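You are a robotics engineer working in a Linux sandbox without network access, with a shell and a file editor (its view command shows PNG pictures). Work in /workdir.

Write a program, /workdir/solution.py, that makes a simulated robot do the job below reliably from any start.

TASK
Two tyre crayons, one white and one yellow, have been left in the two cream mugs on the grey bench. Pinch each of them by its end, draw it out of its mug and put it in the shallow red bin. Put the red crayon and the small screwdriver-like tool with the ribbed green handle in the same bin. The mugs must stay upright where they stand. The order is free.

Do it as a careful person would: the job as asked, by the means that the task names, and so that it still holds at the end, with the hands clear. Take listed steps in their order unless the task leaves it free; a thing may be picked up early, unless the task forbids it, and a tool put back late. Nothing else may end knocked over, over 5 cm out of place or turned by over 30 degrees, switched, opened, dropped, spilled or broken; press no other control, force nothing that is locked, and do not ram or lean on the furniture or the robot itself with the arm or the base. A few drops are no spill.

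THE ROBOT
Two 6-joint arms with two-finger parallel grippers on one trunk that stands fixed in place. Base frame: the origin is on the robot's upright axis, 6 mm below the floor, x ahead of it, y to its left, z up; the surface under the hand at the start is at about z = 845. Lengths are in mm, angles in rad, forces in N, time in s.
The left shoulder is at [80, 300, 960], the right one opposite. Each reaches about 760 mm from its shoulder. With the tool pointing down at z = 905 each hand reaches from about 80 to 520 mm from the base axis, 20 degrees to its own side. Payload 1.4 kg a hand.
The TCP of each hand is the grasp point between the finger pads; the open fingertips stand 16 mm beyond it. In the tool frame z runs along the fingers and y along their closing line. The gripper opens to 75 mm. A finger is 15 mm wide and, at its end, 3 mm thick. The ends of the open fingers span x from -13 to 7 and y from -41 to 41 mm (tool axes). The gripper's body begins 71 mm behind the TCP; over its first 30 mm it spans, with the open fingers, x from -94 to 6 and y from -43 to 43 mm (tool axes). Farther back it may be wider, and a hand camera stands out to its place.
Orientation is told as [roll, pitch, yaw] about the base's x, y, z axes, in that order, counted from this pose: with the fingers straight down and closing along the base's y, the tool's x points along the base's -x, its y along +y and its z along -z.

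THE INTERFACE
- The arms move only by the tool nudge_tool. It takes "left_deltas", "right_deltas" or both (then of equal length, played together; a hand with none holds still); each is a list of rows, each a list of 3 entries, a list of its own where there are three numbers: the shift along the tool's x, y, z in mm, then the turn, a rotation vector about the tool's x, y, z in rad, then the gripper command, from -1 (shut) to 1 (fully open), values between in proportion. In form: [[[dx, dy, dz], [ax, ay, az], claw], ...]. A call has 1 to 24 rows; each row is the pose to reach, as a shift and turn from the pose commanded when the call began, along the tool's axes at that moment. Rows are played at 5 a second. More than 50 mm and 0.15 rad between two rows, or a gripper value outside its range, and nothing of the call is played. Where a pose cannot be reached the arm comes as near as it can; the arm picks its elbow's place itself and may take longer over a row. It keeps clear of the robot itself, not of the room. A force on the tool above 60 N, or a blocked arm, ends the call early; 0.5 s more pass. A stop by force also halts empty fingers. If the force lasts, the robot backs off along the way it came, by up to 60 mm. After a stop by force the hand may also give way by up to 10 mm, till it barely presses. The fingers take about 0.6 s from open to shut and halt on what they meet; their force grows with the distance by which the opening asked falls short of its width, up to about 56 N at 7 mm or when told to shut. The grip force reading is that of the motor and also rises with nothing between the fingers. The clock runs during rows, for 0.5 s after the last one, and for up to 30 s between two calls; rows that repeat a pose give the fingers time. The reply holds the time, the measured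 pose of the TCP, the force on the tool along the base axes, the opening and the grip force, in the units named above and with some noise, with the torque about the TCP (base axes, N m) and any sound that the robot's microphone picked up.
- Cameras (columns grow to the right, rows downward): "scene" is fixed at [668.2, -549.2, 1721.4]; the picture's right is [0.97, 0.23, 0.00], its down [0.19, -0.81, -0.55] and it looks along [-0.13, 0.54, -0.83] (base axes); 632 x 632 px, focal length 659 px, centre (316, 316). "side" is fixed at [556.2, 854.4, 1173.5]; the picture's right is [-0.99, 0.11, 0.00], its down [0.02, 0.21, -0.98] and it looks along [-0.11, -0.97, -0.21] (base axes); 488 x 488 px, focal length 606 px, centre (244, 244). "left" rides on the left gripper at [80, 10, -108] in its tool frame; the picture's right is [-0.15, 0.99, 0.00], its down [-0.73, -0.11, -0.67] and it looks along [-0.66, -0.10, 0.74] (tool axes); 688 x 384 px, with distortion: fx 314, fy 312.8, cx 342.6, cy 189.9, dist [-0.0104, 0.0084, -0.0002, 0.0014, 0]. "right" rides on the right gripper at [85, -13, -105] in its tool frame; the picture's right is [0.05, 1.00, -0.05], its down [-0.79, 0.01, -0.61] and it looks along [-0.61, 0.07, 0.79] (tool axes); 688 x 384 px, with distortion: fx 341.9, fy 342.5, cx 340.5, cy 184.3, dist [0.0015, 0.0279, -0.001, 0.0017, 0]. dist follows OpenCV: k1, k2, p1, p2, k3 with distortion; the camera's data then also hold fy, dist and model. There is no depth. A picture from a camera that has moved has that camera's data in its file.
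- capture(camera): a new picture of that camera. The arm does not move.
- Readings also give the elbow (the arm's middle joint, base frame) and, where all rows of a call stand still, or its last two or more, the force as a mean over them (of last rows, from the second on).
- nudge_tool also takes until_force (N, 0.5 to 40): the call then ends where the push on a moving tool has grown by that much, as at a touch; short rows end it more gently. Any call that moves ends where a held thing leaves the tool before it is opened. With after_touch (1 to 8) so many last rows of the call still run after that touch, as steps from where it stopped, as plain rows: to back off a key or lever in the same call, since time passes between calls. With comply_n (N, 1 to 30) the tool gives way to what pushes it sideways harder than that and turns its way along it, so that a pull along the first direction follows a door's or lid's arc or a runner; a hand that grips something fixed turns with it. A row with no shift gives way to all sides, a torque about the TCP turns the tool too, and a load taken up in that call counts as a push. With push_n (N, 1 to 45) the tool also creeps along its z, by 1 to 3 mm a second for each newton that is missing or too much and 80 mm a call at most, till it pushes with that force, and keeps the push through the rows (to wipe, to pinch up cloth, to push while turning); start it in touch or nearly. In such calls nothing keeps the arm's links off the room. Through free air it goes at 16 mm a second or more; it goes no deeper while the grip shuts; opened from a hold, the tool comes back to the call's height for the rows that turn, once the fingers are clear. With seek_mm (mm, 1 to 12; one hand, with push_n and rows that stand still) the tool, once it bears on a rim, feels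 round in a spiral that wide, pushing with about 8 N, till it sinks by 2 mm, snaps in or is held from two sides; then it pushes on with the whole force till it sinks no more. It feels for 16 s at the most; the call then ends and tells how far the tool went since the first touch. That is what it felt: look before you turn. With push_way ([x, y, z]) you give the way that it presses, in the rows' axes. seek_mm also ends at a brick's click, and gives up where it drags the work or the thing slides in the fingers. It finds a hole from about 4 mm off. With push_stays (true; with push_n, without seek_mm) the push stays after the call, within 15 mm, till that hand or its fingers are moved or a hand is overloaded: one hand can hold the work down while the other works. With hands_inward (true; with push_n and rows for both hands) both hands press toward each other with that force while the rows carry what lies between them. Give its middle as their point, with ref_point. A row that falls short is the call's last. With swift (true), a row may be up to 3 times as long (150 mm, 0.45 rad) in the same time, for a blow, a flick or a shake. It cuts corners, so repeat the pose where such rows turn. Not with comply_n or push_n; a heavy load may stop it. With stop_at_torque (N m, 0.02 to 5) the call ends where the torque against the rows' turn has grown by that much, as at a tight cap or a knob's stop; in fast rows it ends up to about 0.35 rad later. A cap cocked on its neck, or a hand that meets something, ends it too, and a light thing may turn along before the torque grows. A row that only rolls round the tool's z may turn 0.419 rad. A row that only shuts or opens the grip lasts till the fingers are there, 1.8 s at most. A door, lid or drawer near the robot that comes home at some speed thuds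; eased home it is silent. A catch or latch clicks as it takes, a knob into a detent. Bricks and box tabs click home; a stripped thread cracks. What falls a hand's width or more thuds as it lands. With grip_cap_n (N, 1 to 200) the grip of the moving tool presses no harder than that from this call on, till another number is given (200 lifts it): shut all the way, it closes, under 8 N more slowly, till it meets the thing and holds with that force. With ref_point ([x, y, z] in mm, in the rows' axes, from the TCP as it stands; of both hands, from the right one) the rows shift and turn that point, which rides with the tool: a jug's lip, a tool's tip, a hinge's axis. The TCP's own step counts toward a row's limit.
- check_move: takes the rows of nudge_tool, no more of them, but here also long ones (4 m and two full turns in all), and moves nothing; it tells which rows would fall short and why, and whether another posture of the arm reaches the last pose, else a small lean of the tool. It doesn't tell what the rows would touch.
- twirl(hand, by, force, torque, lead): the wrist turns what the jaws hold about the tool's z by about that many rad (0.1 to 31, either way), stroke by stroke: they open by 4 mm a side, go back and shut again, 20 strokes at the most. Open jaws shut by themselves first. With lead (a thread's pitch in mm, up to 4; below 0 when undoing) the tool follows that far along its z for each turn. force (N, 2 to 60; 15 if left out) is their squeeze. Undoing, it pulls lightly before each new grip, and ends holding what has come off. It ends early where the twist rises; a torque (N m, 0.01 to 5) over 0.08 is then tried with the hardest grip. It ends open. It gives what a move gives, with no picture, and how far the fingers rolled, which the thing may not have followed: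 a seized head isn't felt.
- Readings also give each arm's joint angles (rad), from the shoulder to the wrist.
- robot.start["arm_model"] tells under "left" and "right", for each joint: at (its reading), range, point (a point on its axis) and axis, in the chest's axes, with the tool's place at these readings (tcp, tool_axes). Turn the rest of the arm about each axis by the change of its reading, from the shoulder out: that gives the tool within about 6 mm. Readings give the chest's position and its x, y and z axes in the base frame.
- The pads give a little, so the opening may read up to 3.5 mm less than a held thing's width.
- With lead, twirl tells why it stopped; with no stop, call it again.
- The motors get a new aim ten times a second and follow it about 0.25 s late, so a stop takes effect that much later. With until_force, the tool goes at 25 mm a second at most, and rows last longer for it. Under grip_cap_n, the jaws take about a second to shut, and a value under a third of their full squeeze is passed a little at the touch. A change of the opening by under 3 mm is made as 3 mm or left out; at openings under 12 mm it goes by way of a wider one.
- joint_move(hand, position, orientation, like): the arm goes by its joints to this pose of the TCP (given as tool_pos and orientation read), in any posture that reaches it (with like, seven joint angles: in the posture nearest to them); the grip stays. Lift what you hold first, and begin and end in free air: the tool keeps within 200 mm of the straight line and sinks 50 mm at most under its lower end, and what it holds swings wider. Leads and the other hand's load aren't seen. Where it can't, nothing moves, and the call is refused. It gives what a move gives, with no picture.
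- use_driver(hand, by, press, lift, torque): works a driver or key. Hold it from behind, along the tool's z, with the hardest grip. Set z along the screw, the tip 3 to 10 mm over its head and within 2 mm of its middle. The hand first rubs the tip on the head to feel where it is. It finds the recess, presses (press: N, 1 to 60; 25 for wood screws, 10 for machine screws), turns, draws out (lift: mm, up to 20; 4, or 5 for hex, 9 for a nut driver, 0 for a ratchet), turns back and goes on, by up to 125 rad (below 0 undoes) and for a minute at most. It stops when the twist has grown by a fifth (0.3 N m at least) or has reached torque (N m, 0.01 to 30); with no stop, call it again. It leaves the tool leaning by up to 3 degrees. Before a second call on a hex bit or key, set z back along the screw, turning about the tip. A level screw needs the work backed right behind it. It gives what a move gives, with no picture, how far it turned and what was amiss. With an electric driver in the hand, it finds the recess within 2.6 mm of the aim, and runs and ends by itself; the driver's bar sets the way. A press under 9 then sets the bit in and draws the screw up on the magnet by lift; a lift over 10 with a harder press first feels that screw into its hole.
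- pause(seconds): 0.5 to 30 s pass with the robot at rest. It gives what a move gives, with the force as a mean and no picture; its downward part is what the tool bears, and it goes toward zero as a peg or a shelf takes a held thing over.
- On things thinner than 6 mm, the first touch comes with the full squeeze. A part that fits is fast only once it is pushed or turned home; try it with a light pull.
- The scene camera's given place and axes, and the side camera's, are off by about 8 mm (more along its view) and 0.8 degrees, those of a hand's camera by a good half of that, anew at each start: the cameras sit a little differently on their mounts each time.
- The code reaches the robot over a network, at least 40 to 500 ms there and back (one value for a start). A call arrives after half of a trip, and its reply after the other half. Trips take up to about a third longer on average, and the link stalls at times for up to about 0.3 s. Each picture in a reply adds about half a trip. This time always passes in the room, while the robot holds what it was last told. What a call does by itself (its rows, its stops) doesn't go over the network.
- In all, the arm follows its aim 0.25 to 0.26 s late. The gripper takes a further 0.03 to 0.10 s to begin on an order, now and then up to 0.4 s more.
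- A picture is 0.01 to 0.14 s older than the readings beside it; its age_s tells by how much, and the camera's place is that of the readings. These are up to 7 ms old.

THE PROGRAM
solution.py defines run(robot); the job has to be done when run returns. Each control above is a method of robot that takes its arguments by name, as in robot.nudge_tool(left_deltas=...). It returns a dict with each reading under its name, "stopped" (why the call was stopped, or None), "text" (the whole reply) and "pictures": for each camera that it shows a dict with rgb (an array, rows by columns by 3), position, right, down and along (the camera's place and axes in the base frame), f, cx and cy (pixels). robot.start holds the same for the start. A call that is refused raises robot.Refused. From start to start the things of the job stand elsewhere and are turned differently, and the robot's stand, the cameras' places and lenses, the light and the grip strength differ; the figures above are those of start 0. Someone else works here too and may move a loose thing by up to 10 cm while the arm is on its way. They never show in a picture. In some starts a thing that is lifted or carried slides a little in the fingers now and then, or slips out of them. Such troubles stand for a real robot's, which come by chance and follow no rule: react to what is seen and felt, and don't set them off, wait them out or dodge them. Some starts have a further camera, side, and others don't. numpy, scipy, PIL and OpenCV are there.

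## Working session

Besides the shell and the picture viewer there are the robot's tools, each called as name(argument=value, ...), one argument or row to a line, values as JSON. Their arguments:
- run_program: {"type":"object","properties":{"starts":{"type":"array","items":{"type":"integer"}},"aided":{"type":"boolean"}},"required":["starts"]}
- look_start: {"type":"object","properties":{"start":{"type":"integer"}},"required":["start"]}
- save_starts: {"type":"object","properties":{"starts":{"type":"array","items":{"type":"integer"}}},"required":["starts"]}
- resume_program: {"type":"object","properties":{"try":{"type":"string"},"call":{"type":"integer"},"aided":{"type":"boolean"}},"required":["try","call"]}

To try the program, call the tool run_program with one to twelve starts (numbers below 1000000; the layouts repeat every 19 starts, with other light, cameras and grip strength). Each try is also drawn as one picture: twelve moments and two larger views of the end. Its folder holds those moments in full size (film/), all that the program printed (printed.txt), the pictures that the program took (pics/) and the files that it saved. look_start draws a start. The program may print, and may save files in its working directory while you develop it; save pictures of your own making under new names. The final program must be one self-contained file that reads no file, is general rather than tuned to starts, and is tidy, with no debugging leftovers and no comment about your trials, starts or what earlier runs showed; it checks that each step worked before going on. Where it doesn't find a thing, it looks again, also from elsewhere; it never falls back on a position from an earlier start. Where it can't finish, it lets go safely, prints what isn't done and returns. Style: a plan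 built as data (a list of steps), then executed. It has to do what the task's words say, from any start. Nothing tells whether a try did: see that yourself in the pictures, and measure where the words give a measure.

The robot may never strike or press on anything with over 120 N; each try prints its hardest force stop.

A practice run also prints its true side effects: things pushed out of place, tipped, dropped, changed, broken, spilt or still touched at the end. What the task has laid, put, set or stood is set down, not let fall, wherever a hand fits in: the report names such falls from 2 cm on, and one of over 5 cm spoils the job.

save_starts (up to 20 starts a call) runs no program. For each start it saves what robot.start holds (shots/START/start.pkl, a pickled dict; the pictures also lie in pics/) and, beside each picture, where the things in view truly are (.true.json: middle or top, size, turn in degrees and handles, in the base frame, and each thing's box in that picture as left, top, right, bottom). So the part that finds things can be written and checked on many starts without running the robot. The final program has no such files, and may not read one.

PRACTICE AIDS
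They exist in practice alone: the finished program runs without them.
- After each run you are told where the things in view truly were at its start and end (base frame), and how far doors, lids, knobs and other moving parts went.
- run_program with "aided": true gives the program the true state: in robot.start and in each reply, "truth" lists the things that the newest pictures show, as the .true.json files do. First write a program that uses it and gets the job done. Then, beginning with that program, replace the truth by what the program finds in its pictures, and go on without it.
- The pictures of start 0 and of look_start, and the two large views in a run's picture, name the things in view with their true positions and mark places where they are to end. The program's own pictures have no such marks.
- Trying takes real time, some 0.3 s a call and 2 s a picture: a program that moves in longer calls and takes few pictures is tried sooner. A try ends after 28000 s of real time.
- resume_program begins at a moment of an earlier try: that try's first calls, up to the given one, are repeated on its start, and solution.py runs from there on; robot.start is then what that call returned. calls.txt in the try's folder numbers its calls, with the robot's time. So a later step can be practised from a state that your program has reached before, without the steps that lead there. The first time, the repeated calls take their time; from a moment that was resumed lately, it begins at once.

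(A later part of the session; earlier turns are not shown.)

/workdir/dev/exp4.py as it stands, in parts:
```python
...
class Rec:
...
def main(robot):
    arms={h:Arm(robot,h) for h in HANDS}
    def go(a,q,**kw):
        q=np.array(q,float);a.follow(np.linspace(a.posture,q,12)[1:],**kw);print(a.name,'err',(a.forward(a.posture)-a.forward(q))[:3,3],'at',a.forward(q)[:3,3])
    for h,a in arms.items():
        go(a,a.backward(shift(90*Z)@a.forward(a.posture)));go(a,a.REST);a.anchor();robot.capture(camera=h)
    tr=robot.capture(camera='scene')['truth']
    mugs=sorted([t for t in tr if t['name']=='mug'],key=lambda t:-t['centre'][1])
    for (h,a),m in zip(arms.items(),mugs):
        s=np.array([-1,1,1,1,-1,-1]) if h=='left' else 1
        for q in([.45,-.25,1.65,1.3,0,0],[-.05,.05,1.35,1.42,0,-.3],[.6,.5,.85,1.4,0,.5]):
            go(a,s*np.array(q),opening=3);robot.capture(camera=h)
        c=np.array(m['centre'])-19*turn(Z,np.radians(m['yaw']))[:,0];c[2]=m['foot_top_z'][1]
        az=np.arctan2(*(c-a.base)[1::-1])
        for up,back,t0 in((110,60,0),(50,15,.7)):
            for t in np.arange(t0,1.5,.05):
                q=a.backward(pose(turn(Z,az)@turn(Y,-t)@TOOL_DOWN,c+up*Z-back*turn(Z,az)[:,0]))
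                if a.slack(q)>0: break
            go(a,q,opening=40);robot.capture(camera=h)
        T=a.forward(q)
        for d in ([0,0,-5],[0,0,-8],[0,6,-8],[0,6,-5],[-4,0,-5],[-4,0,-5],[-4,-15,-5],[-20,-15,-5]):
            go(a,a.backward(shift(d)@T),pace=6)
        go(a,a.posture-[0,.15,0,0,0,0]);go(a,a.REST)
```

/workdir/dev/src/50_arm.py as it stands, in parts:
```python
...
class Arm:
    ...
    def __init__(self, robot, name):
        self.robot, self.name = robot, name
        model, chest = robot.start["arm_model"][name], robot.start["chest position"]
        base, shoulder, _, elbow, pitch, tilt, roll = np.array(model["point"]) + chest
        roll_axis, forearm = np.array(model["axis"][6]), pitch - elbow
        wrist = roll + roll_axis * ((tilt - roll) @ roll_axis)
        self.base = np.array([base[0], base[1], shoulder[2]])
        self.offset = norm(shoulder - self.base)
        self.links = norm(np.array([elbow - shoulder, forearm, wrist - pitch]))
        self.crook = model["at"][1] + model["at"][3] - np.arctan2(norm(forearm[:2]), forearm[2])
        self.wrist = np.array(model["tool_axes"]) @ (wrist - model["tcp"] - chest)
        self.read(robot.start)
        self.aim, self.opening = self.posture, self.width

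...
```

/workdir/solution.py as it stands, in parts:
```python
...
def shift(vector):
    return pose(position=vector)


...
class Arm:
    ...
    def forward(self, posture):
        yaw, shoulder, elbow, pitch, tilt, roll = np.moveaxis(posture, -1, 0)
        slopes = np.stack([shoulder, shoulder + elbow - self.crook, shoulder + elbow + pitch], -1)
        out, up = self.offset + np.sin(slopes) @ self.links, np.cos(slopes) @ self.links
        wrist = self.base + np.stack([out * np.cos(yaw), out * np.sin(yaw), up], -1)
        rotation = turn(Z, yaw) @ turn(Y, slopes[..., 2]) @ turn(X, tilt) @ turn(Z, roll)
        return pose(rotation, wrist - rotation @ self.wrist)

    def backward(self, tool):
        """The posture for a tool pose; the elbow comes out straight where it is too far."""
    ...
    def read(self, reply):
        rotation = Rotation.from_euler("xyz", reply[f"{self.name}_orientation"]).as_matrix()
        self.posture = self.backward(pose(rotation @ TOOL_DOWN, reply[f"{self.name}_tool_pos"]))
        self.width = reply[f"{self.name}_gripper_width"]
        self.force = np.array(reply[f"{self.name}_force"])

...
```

View /workdir/dev/a.png

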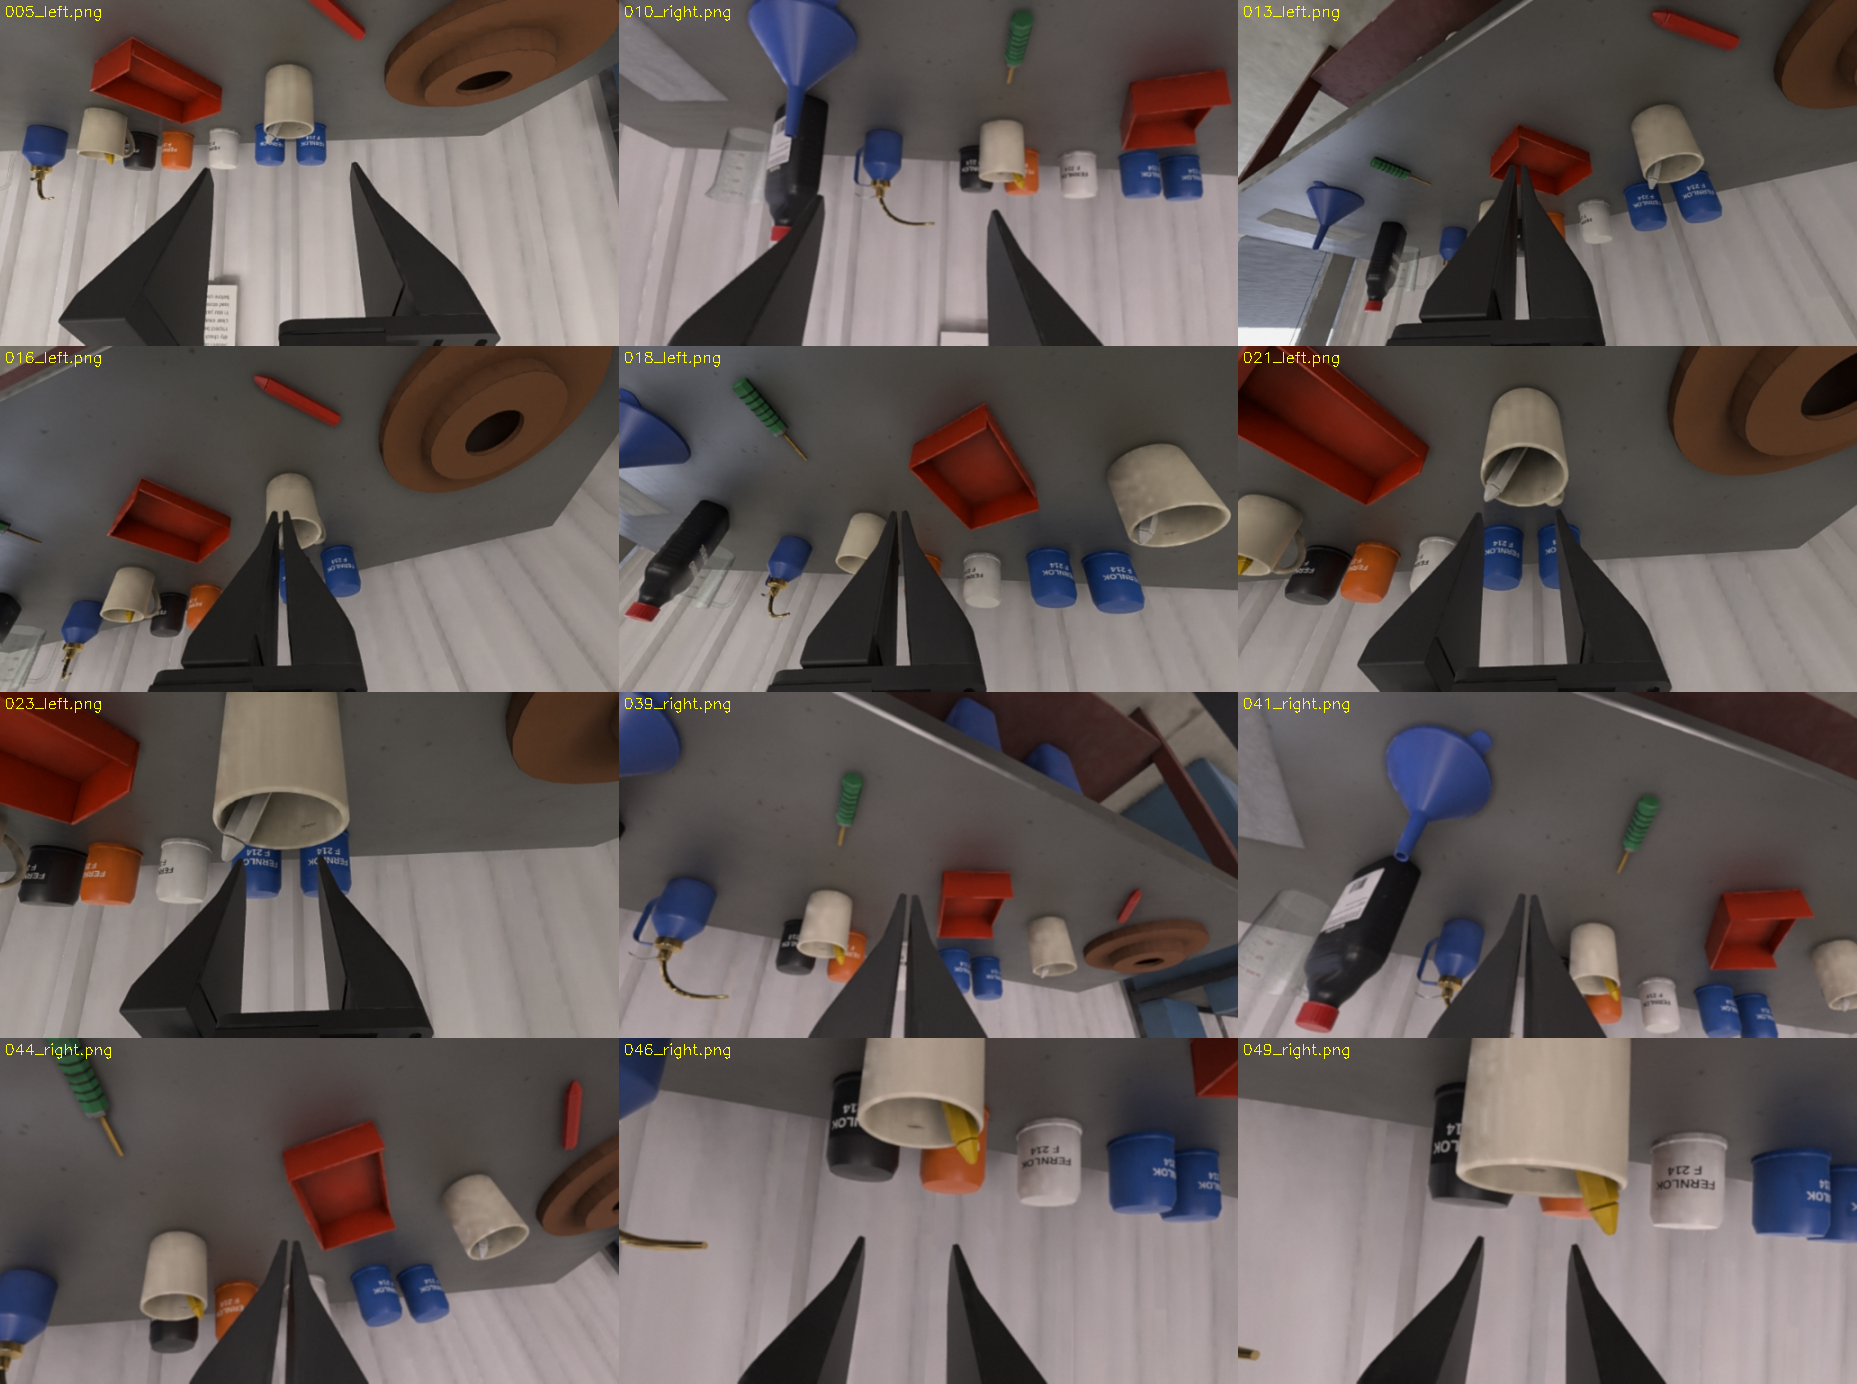

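```bash
cd /workdir && python3 - <<'E'
s=open('dev/exp4.py').read()
s=s.replace(";print(a.name,'err',(a.forward(a.posture)-a.forward(q))[:3,3],'at',a.forward(q)[:3,3])","")
s=s.replace("""        for d in ([0,0,-5],[0,0,-8],[0,6,-8],[0,6,-5],[-4,0,-5],[-4,0,-5],[-4,-15,-5],[-20,-15,-5]):
            go(a,a.backward(shift(d)@T),pace=6)
""","")
s=s.replace("((110,60,0),(50,15,.7))","((130,110,0),(65,25,.7))")
open('dev/exp5.py','w').write(s)
E
cat dev/src/{10,20,50}*.py dev/exp5.py > solution.py; tail -25 solution.py
```

```text
    np.set_printoptions(precision=2,suppress=True,linewidth=170)
    robot=Rec(robot)
    try: main(robot)
    finally: pickle.dump(LOG,open('log.pkl','wb'))
def main(robot):
    arms={h:Arm(robot,h) for h in HANDS}
    def go(a,q,**kw):
        q=np.array(q,float);a.follow(np.linspace(a.posture,q,12)[1:],**kw)
    for h,a in arms.items():
        go(a,a.backward(shift(90*Z)@a.forward(a.posture)));go(a,a.REST);a.anchor();robot.capture(camera=h)
    tr=robot.capture(camera='scene')['truth']
    mugs=sorted([t for t in tr if t['name']=='mug'],key=lambda t:-t['centre'][1])
    for (h,a),m in zip(arms.items(),mugs):
        s=np.array([-1,1,1,1,-1,-1]) if h=='left' else 1
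        for q in([.45,-.25,1.65,1.3,0,0],[-.05,.05,1.35,1.42,0,-.3],[.6,.5,.85,1.4,0,.5]):
            go(a,s*np.array(q),opening=3);robot.capture(camera=h)
        c=np.array(m['centre'])-19*turn(Z,np.radians(m['yaw']))[:,0];c[2]=m['foot_top_z'][1]
        az=np.arctan2(*(c-a.base)[1::-1])
        for up,back,t0 in((130,110,0),(65,25,.7)):
            for t in np.arange(t0,1.5,.05):
                q=a.backward(pose(turn(Z,az)@turn(Y,-t)@TOOL_DOWN,c+up*Z-back*turn(Z,az)[:,0]))
                if a.slack(q)>0: break
            go(a,q,opening=40);robot.capture(camera=h)
        T=a.forward(q)
        go(a,a.posture-[0,.15,0,0,0,0]);go(a,a.REST)
```

run_program(
  starts=[19,20,21,22,23,24,26,27],
  aided=true,
)

```text
start 19: the program ran to its end; ended at 51 s after 33 calls; force stops 0; side effects: none; picture: runs/008_start19/film.png
truly, at the start (base frame, mm): tyre crayon middle [516.0, 230.0, 854.0], turned -119.0 degrees; parts bin middle [660.0, 54.0, 870.0], turned -5.0 degrees; tyre crayon middle [593.0, 193.0, 910.0], turned 112.0 degrees; valve core driver middle [716.0, -286.0, 856.0], turned -143.0 degrees; tyre crayon middle [692.0, -108.0, 904.0], turned -95.0 degrees; mug middle [612.0, 189.0, 893.0], turned 10.0 degrees; mug middle [677.0, -110.0, 893.0], turned -160.0 degrees; funnel middle [407.0, -516.0, 908.0], turned 63.0 degrees; brake disc middle [542.0, 530.0, 868.0], turned -106.0 degrees; motor oil bottle middle [657.0, -576.0, 957.0], turned 102.0 degrees; oil filter middle [786.0, 210.0, 892.0], turned -91.0 degrees; lid middle [657.0, -576.0, 1061.0], turned 102.0 degrees
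truly, at the end (base frame, mm): tyre crayon middle [516.0, 230.0, 854.0], turned -119.0 degrees; parts bin middle [660.0, 54.0, 870.0], turned -5.0 degrees; tyre crayon middle [593.0, 193.0, 910.0], turned 112.0 degrees; valve core driver middle [716.0, -286.0, 856.0], turned -143.0 degrees; tyre crayon middle [692.0, -108.0, 904.0], turned -95.0 degrees; mug middle [612.0, 189.0, 893.0], turned 10.0 degrees; mug middle [677.0, -110.0, 893.0], turned -160.0 degrees; funnel middle [407.0, -516.0, 908.0], turned 63.0 degrees; brake disc middle [542.0, 530.0, 868.0], turned -106.0 degrees

start 20: the program crashed; ended at 1 s after 1 calls; force stops 0; side effects: none; picture: runs/008_start20/film.png
truly, at the start (base frame, mm): tyre crayon middle [474.0, 386.0, 844.0], turned -35.0 degrees; parts bin middle [489.0, 111.0, 860.0], turned -166.0 degrees; tyre crayon middle [529.0, 245.0, 900.0], turned -131.0 degrees; valve core driver middle [523.0, -215.0, 847.0], turned 70.0 degrees; tyre crayon middle [501.0, 7.0, 900.0], turned -145.0 degrees; mug middle [515.0, 259.0, 883.0], turned 163.0 degrees; mug middle [492.0, -17.0, 883.0], turned -140.0 degrees; funnel middle [525.0, -443.0, 898.0], turned 44.0 degrees; oil filter middle [626.0, -137.0, 882.0], turned -92.0 degrees; motor oil bottle middle [638.0, -460.0, 947.0], turned 96.0 degrees; brake disc middle [574.0, 624.0, 859.0], turned -98.0 degrees; lid middle [638.0, -460.0, 1051.0], turned 96.0 degrees; shop rag middle [506.0, -650.0, 837.0], its own corners [[625.0, -708.0, 837.0], [625.0, -706.0, 838.0], [386.0, -699.0, 838.0], [385.0, -701.0, 837.0]], 51% lying open; oil filter middle [644.0, -1.0, 882.0], turned -52.0 degrees; oil can middle [775.0, -390.0, 929.0], turned -46.0 degrees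; oil filter middle [643.0, 350.0, 882.0], turned -107.0 degrees
truly, at the end (base frame, mm): tyre crayon middle [474.0, 386.0, 844.0], turned -35.0 degrees; parts bin middle [489.0, 111.0, 860.0], turned -166.0 degrees; tyre crayon middle [529.0, 245.0, 900.0], turned -131.0 degrees; valve core driver middle [523.0, -215.0, 847.0], turned 70.0 degrees; tyre crayon middle [501.0, 7.0, 900.0], turned -145.0 degrees; mug middle [515.0, 259.0, 883.0], turned 163.0 degrees; mug middle [492.0, -17.0, 883.0], turned -140.0 degrees; funnel middle [525.0, -443.0, 898.0], turned 44.0 degrees; oil filter middle [626.0, -137.0, 882.0], turned -92.0 degrees; motor oil bottle middle [638.0, -460.0, 947.0], turned 96.0 degrees; brake disc middle [574.0, 624.0, 859.0], turned -98.0 degrees; lid middle [638.0, -460.0, 1051.0], turned 96.0 degrees; shop rag middle [506.0, -650.0, 837.0], its own corners [[625.0, -708.0, 837.0], [625.0, -706.0, 838.0], [386.0, -699.0, 838.0], [385.0, -701.0, 837.0]], 51% lying open; oil filter middle [644.0, -1.0, 882.0], turned -52.0 degrees; oil can middle [775.0, -390.0, 929.0], turned -46.0 degrees; oil filter middle [643.0, 350.0, 882.0], turned -107.0 degrees
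Traceback (most recent call last):
  File "solution.py", line 308, in run
    try: main(robot)
         ~~~~^^^^^^^
  File "solution.py", line 315, in main
    go(a,a.backward(shift(90*Z)@a.forward(a.posture)));go(a,a.REST);a.anchor();robot.capture(camera=h)
    ~~^^^^^^^^^^^^^^^^^^^^^^^^^^^^^^^^^^^^^^^^^^^^^^^^
  File "solution.py", line 313, in go
    q=np.array(q,float);a.follow(np.linspace(a.posture,q,12)[1:],**kw)
                        ~~~~~~~~^^^^^^^^^^^^^^^^^^^^^^^^^^^^^^^^^^^^^^
  File "solution.py", line 293, in follow
    self.play(aims, self.opening + (final - self.opening) * shares[1:])
    ~~~~~~~~~^^^^^^^^^^^^^^^^^^^^^^^^^^^^^^^^^^^^^^^^^^^^^^^^^^^^^^^^^^
  File "solution.py", line 256, in play
    reply = self.robot.nudge_tool(**{f"{self.name}_deltas": rows}, **options)
  File "solution.py", line 303, in f
    r=getattr(s.r,k)(**kw);LOG.append((k,kw,r));return r
Refused: 1.0026666666666664 is not a number from -1 to 1

start 21: the program ran to its end; ended at 48 s after 33 calls; force stops 0; side effects: none; picture: runs/008_start21/film.png
truly, at the start (base frame, mm): tyre crayon middle [521.0, 208.0, 841.0], turned -174.0 degrees; parts bin middle [670.0, -19.0, 856.0], turned -82.0 degrees; tyre crayon middle [471.0, 60.0, 896.0], turned -146.0 degrees; valve core driver middle [399.0, -269.0, 843.0], turned 179.0 degrees; tyre crayon middle [600.0, -232.0, 896.0], turned 105.0 degrees; mug middle [494.0, 54.0, 880.0], turned -52.0 degrees; mug middle [615.0, -234.0, 880.0], turned 49.0 degrees; funnel middle [410.0, -560.0, 895.0], turned 142.0 degrees; motor oil bottle middle [567.0, -560.0, 944.0], turned 71.0 degrees; brake disc middle [647.0, 536.0, 855.0], turned -75.0 degrees; oil can middle [708.0, -476.0, 925.0], turned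 -141.0 degrees; lid middle [567.0, -560.0, 1048.0], turned 71.0 degrees; oil filter middle [818.0, -311.0, 879.0], turned -47.0 degrees; oil filter middle [815.0, 226.0, 879.0], turned -132.0 degrees; shop rag middle [430.0, -736.0, 834.0], its own corners [[546.0, -801.0, 833.0], [546.0, -798.0, 835.0], [308.0, -777.0, 835.0], [307.0, -779.0, 833.0]], 51% lying open; oil filter middle [830.0, -208.0, 879.0], turned -140.0 degrees
truly, at the end (base frame, mm): tyre crayon middle [521.0, 208.0, 841.0], turned -174.0 degrees; parts bin middle [670.0, -19.0, 856.0], turned -82.0 degrees; tyre crayon middle [471.0, 60.0, 896.0], turned -146.0 degrees; valve core driver middle [399.0, -269.0, 843.0], turned 179.0 degrees; tyre crayon middle [600.0, -232.0, 896.0], turned 105.0 degrees; mug middle [494.0, 54.0, 880.0], turned -52.0 degrees; mug middle [615.0, -234.0, 880.0], turned 49.0 degrees; funnel middle [410.0, -560.0, 895.0], turned 142.0 degrees; lid middle [567.0, -560.0, 1048.0], turned 71.0 degrees; motor oil bottle middle [567.0, -560.0, 944.0], turned 71.0 degrees

start 22: the program ran to its end; ended at 57 s after 33 calls; force stops 0; side effects: none; picture: runs/008_start22/film.png
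truly, at the start (base frame, mm): tyre crayon middle [542.0, 252.0, 851.0], turned -133.0 degrees; parts bin middle [465.0, 38.0, 867.0], turned 99.0 degrees; tyre crayon middle [659.0, 159.0, 901.0], turned -162.0 degrees; valve core driver middle [548.0, -351.0, 853.0], turned -6.0 degrees; tyre crayon middle [465.0, -166.0, 906.0], turned 142.0 degrees; mug middle [665.0, 143.0, 890.0], turned -86.0 degrees; mug middle [492.0, -158.0, 890.0], turned 52.0 degrees; funnel middle [415.0, -481.0, 905.0], turned 69.0 degrees; brake disc middle [580.0, 520.0, 865.0], turned -47.0 degrees; motor oil bottle middle [605.0, -515.0, 954.0], turned 36.0 degrees; lid middle [605.0, -515.0, 1058.0], turned 36.0 degrees; oil filter middle [775.0, -167.0, 889.0], turned -133.0 degrees; shop rag middle [452.0, -706.0, 844.0], its own corners [[568.0, -773.0, 843.0], [567.0, -771.0, 845.0], [330.0, -746.0, 845.0], [328.0, -748.0, 843.0]], 51% lying open; oil filter middle [827.0, -303.0, 889.0], turned -95.0 degrees; oil filter middle [777.0, -61.0, 889.0], turned -115.0 degrees
truly, at the end (base frame, mm): tyre crayon middle [542.0, 252.0, 851.0], turned -133.0 degrees; parts bin middle [465.0, 38.0, 867.0], turned 99.0 degrees; tyre crayon middle [659.0, 159.0, 901.0], turned -162.0 degrees; valve core driver middle [548.0, -351.0, 853.0], turned -6.0 degrees; tyre crayon middle [465.0, -166.0, 906.0], turned 142.0 degrees; mug middle [665.0, 143.0, 890.0], turned -86.0 degrees; mug middle [492.0, -158.0, 890.0], turned 52.0 degrees; funnel middle [415.0, -481.0, 905.0], turned 69.0 degrees; lid middle [605.0, -515.0, 1058.0], turned 36.0 degrees; motor oil bottle middle [605.0, -515.0, 954.0], turned 36.0 degrees; brake disc middle [580.0, 520.0, 865.0], turned -47.0 degrees

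start 23: the program ran to its end; ended at 60 s after 33 calls; force stops 0; side effects: none; picture: runs/008_start23/film.png
truly, at the start (base frame, mm): tyre crayon middle [509.0, 271.0, 842.0], turned 174.0 degrees; parts bin middle [577.0, 0.0, 857.0], turned -178.0 degrees; tyre crayon middle [459.0, 217.0, 897.0], turned 160.0 degrees; valve core driver middle [484.0, -241.0, 844.0], turned -155.0 degrees; tyre crayon middle [656.0, -164.0, 897.0], turned 14.0 degrees; mug middle [468.0, 191.0, 881.0], turned -102.0 degrees; mug middle [644.0, -189.0, 881.0], turned -84.0 degrees; funnel middle [516.0, -507.0, 896.0], turned 65.0 degrees; oil filter middle [733.0, -287.0, 880.0], turned -128.0 degrees; brake disc middle [589.0, 495.0, 856.0], turned -149.0 degrees; motor oil bottle middle [591.0, -614.0, 945.0], turned 72.0 degrees; lid middle [591.0, -614.0, 1049.0], turned 72.0 degrees; oil filter middle [800.0, -163.0, 880.0], turned -124.0 degrees; oil can middle [732.0, -531.0, 926.0], turned -74.0 degrees
truly, at the end (base frame, mm): tyre crayon middle [509.0, 271.0, 842.0], turned 174.0 degrees; parts bin middle [577.0, 0.0, 857.0], turned -178.0 degrees; tyre crayon middle [459.0, 217.0, 897.0], turned 160.0 degrees; valve core driver middle [484.0, -241.0, 844.0], turned -155.0 degrees; tyre crayon middle [656.0, -164.0, 897.0], turned 14.0 degrees; mug middle [468.0, 191.0, 881.0], turned -102.0 degrees; mug middle [644.0, -189.0, 881.0], turned -84.0 degrees; funnel middle [516.0, -507.0, 896.0], turned 65.0 degrees; brake disc middle [589.0, 495.0, 856.0], turned -149.0 degrees; lid middle [591.0, -614.0, 1049.0], turned 72.0 degrees

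start 24: the program ran to its end; ended at 49 s after 33 calls; force stops 0; side effects: none; picture: runs/008_start24/film.png
truly, at the start (base frame, mm): tyre crayon middle [401.0, 256.0, 839.0], turned 93.0 degrees; parts bin middle [416.0, 41.0, 854.0], turned 152.0 degrees; tyre crayon middle [574.0, 193.0, 894.0], turned -23.0 degrees; valve core driver middle [403.0, -195.0, 841.0], turned -161.0 degrees; tyre crayon middle [578.0, -125.0, 894.0], turned -10.0 degrees; mug middle [572.0, 209.0, 878.0], turned 42.0 degrees; mug middle [566.0, -141.0, 878.0], turned -79.0 degrees; funnel middle [457.0, -480.0, 893.0], turned 45.0 degrees; brake disc middle [583.0, 509.0, 853.0], turned -87.0 degrees; motor oil bottle middle [659.0, -464.0, 942.0], turned 147.0 degrees; oil can middle [778.0, -365.0, 923.0], turned -115.0 degrees; shop rag middle [544.0, -681.0, 832.0], its own corners [[666.0, -733.0, 831.0], [666.0, -730.0, 833.0], [427.0, -734.0, 833.0], [426.0, -737.0, 831.0]], 51% lying open
truly, at the end (base frame, mm): tyre crayon middle [401.0, 256.0, 839.0], turned 93.0 degrees; parts bin middle [416.0, 41.0, 854.0], turned 152.0 degrees; tyre crayon middle [574.0, 193.0, 894.0], turned -23.0 degrees; valve core driver middle [403.0, -195.0, 841.0], turned -161.0 degrees; tyre crayon middle [578.0, -125.0, 894.0], turned -10.0 degrees; mug middle [572.0, 209.0, 878.0], turned 42.0 degrees; mug middle [566.0, -141.0, 878.0], turned -79.0 degrees; funnel middle [457.0, -480.0, 893.0], turned 45.0 degrees; lid middle [659.0, -464.0, 1046.0], turned 147.0 degrees; brake disc middle [583.0, 509.0, 853.0], turned -87.0 degrees; motor oil bottle middle [659.0, -464.0, 942.0], turned 147.0 degrees

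start 26: the program ran to its end; ended at 46 s after 33 calls; force stops 0; side effects: none; picture: runs/008_start26/film.png
truly, at the start (base frame, mm): tyre crayon middle [415.0, 390.0, 854.0], turned 86.0 degrees; parts bin middle [459.0, 69.0, 870.0], turned -12.0 degrees; tyre crayon middle [422.0, 210.0, 910.0], turned -141.0 degrees; valve core driver middle [468.0, -196.0, 856.0], turned -12.0 degrees; tyre crayon middle [377.0, -113.0, 908.0], turned -33.0 degrees; mug middle [409.0, 227.0, 893.0], turned 162.0 degrees; mug middle [364.0, -123.0, 893.0], turned -95.0 degrees; funnel middle [521.0, -402.0, 908.0], turned 88.0 degrees; brake disc middle [538.0, 549.0, 868.0], turned -86.0 degrees; oil filter middle [609.0, 330.0, 892.0], turned -113.0 degrees; oil filter middle [629.0, 170.0, 892.0], turned -94.0 degrees; oil filter middle [698.0, -110.0, 892.0], turned -91.0 degrees; oil filter middle [630.0, -14.0, 892.0], turned -79.0 degrees; shop rag middle [521.0, -660.0, 847.0], its own corners [[645.0, -708.0, 846.0], [645.0, -706.0, 848.0], [406.0, -717.0, 848.0], [405.0, -719.0, 846.0]], 51% lying open
truly, at the end (base frame, mm): tyre crayon middle [415.0, 390.0, 854.0], turned 86.0 degrees; parts bin middle [459.0, 69.0, 870.0], turned -12.0 degrees; tyre crayon middle [422.0, 210.0, 910.0], turned -141.0 degrees; valve core driver middle [468.0, -196.0, 856.0], turned -12.0 degrees; tyre crayon middle [377.0, -113.0, 908.0], turned -33.0 degrees; mug middle [409.0, 227.0, 893.0], turned 162.0 degrees; mug middle [364.0, -123.0, 893.0], turned -95.0 degrees; funnel middle [521.0, -402.0, 908.0], turned 88.0 degrees; oil filter middle [609.0, 330.0, 892.0], turned -113.0 degrees; oil filter middle [629.0, 170.0, 892.0], turned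 -94.0 degrees; lid middle [675.0, -458.0, 1061.0], turned 141.0 degrees; brake disc middle [538.0, 549.0, 868.0], turned -86.0 degrees; motor oil bottle middle [675.0, -458.0, 957.0], turned 141.0 degrees

start 27: the program crashed; ended at 0 s after 1 calls; force stops 0; side effects: none; picture: runs/008_start27/film.png
truly, at the start (base frame, mm): tyre crayon middle [474.0, 255.0, 840.0], turned -128.0 degrees; parts bin middle [571.0, -26.0, 856.0], turned -48.0 degrees; tyre crayon middle [616.0, 194.0, 895.0], turned -96.0 degrees; valve core driver middle [513.0, -356.0, 843.0], turned -36.0 degrees; tyre crayon middle [669.0, -196.0, 896.0], turned 134.0 degrees; mug middle [639.0, 215.0, 879.0], turned 23.0 degrees; mug middle [697.0, -190.0, 879.0], turned 45.0 degrees; brake disc middle [562.0, 517.0, 855.0], turned -101.0 degrees; funnel middle [570.0, -535.0, 894.0], turned 89.0 degrees; oil filter middle [803.0, 300.0, 878.0], turned -136.0 degrees
truly, at the end (base frame, mm): tyre crayon middle [474.0, 255.0, 840.0], turned -128.0 degrees; parts bin middle [571.0, -26.0, 856.0], turned -48.0 degrees; tyre crayon middle [616.0, 194.0, 895.0], turned -96.0 degrees; valve core driver middle [513.0, -356.0, 843.0], turned -36.0 degrees; tyre crayon middle [669.0, -196.0, 896.0], turned 134.0 degrees; mug middle [639.0, 215.0, 879.0], turned 23.0 degrees; mug middle [697.0, -190.0, 879.0], turned 45.0 degrees; brake disc middle [562.0, 517.0, 855.0], turned -101.0 degrees; funnel middle [570.0, -535.0, 894.0], turned 89.0 degrees; oil filter middle [803.0, 300.0, 878.0], turned -136.0 degrees
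Traceback (most recent call last):
  File "solution.py", line 308, in run
    try: main(robot)
         ~~~~^^^^^^^
  File "solution.py", line 315, in main
    go(a,a.backward(shift(90*Z)@a.forward(a.posture)));go(a,a.REST);a.anchor();robot.capture(camera=h)
    ~~^^^^^^^^^^^^^^^^^^^^^^^^^^^^^^^^^^^^^^^^^^^^^^^^
  File "solution.py", line 313, in go
    q=np.array(q,float);a.follow(np.linspace(a.posture,q,12)[1:],**kw)
                        ~~~~~~~~^^^^^^^^^^^^^^^^^^^^^^^^^^^^^^^^^^^^^^
  File "solution.py", line 293, in follow
    self.play(aims, self.opening + (final - self.opening) * shares[1:])
    ~~~~~~~~~^^^^^^^^^^^^^^^^^^^^^^^^^^^^^^^^^^^^^^^^^^^^^^^^^^^^^^^^^^
  File "solution.py", line 256, in play
    reply = self.robot.nudge_tool(**{f"{self.name}_deltas": rows}, **options)
  File "solution.py", line 303, in f
    r=getattr(s.r,k)(**kw);LOG.append((k,kw,r));return r
Refused: 1.0053333333333332 is not a number from -1 to 1
```

```bash
cd /workdir && sed -i 's/self.aim, self.opening = self.posture, self.width$/self.aim, self.opening = self.posture, min(self.width, self.MAX_WIDTH)/' dev/src/50_arm.py && cat dev/src/{10,20,50}*.py dev/exp5.py > solution.py; grep -n "min(self.width" solution.py
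```

```text
211:        self.aim, self.opening = self.posture, min(self.width, self.MAX_WIDTH)
```

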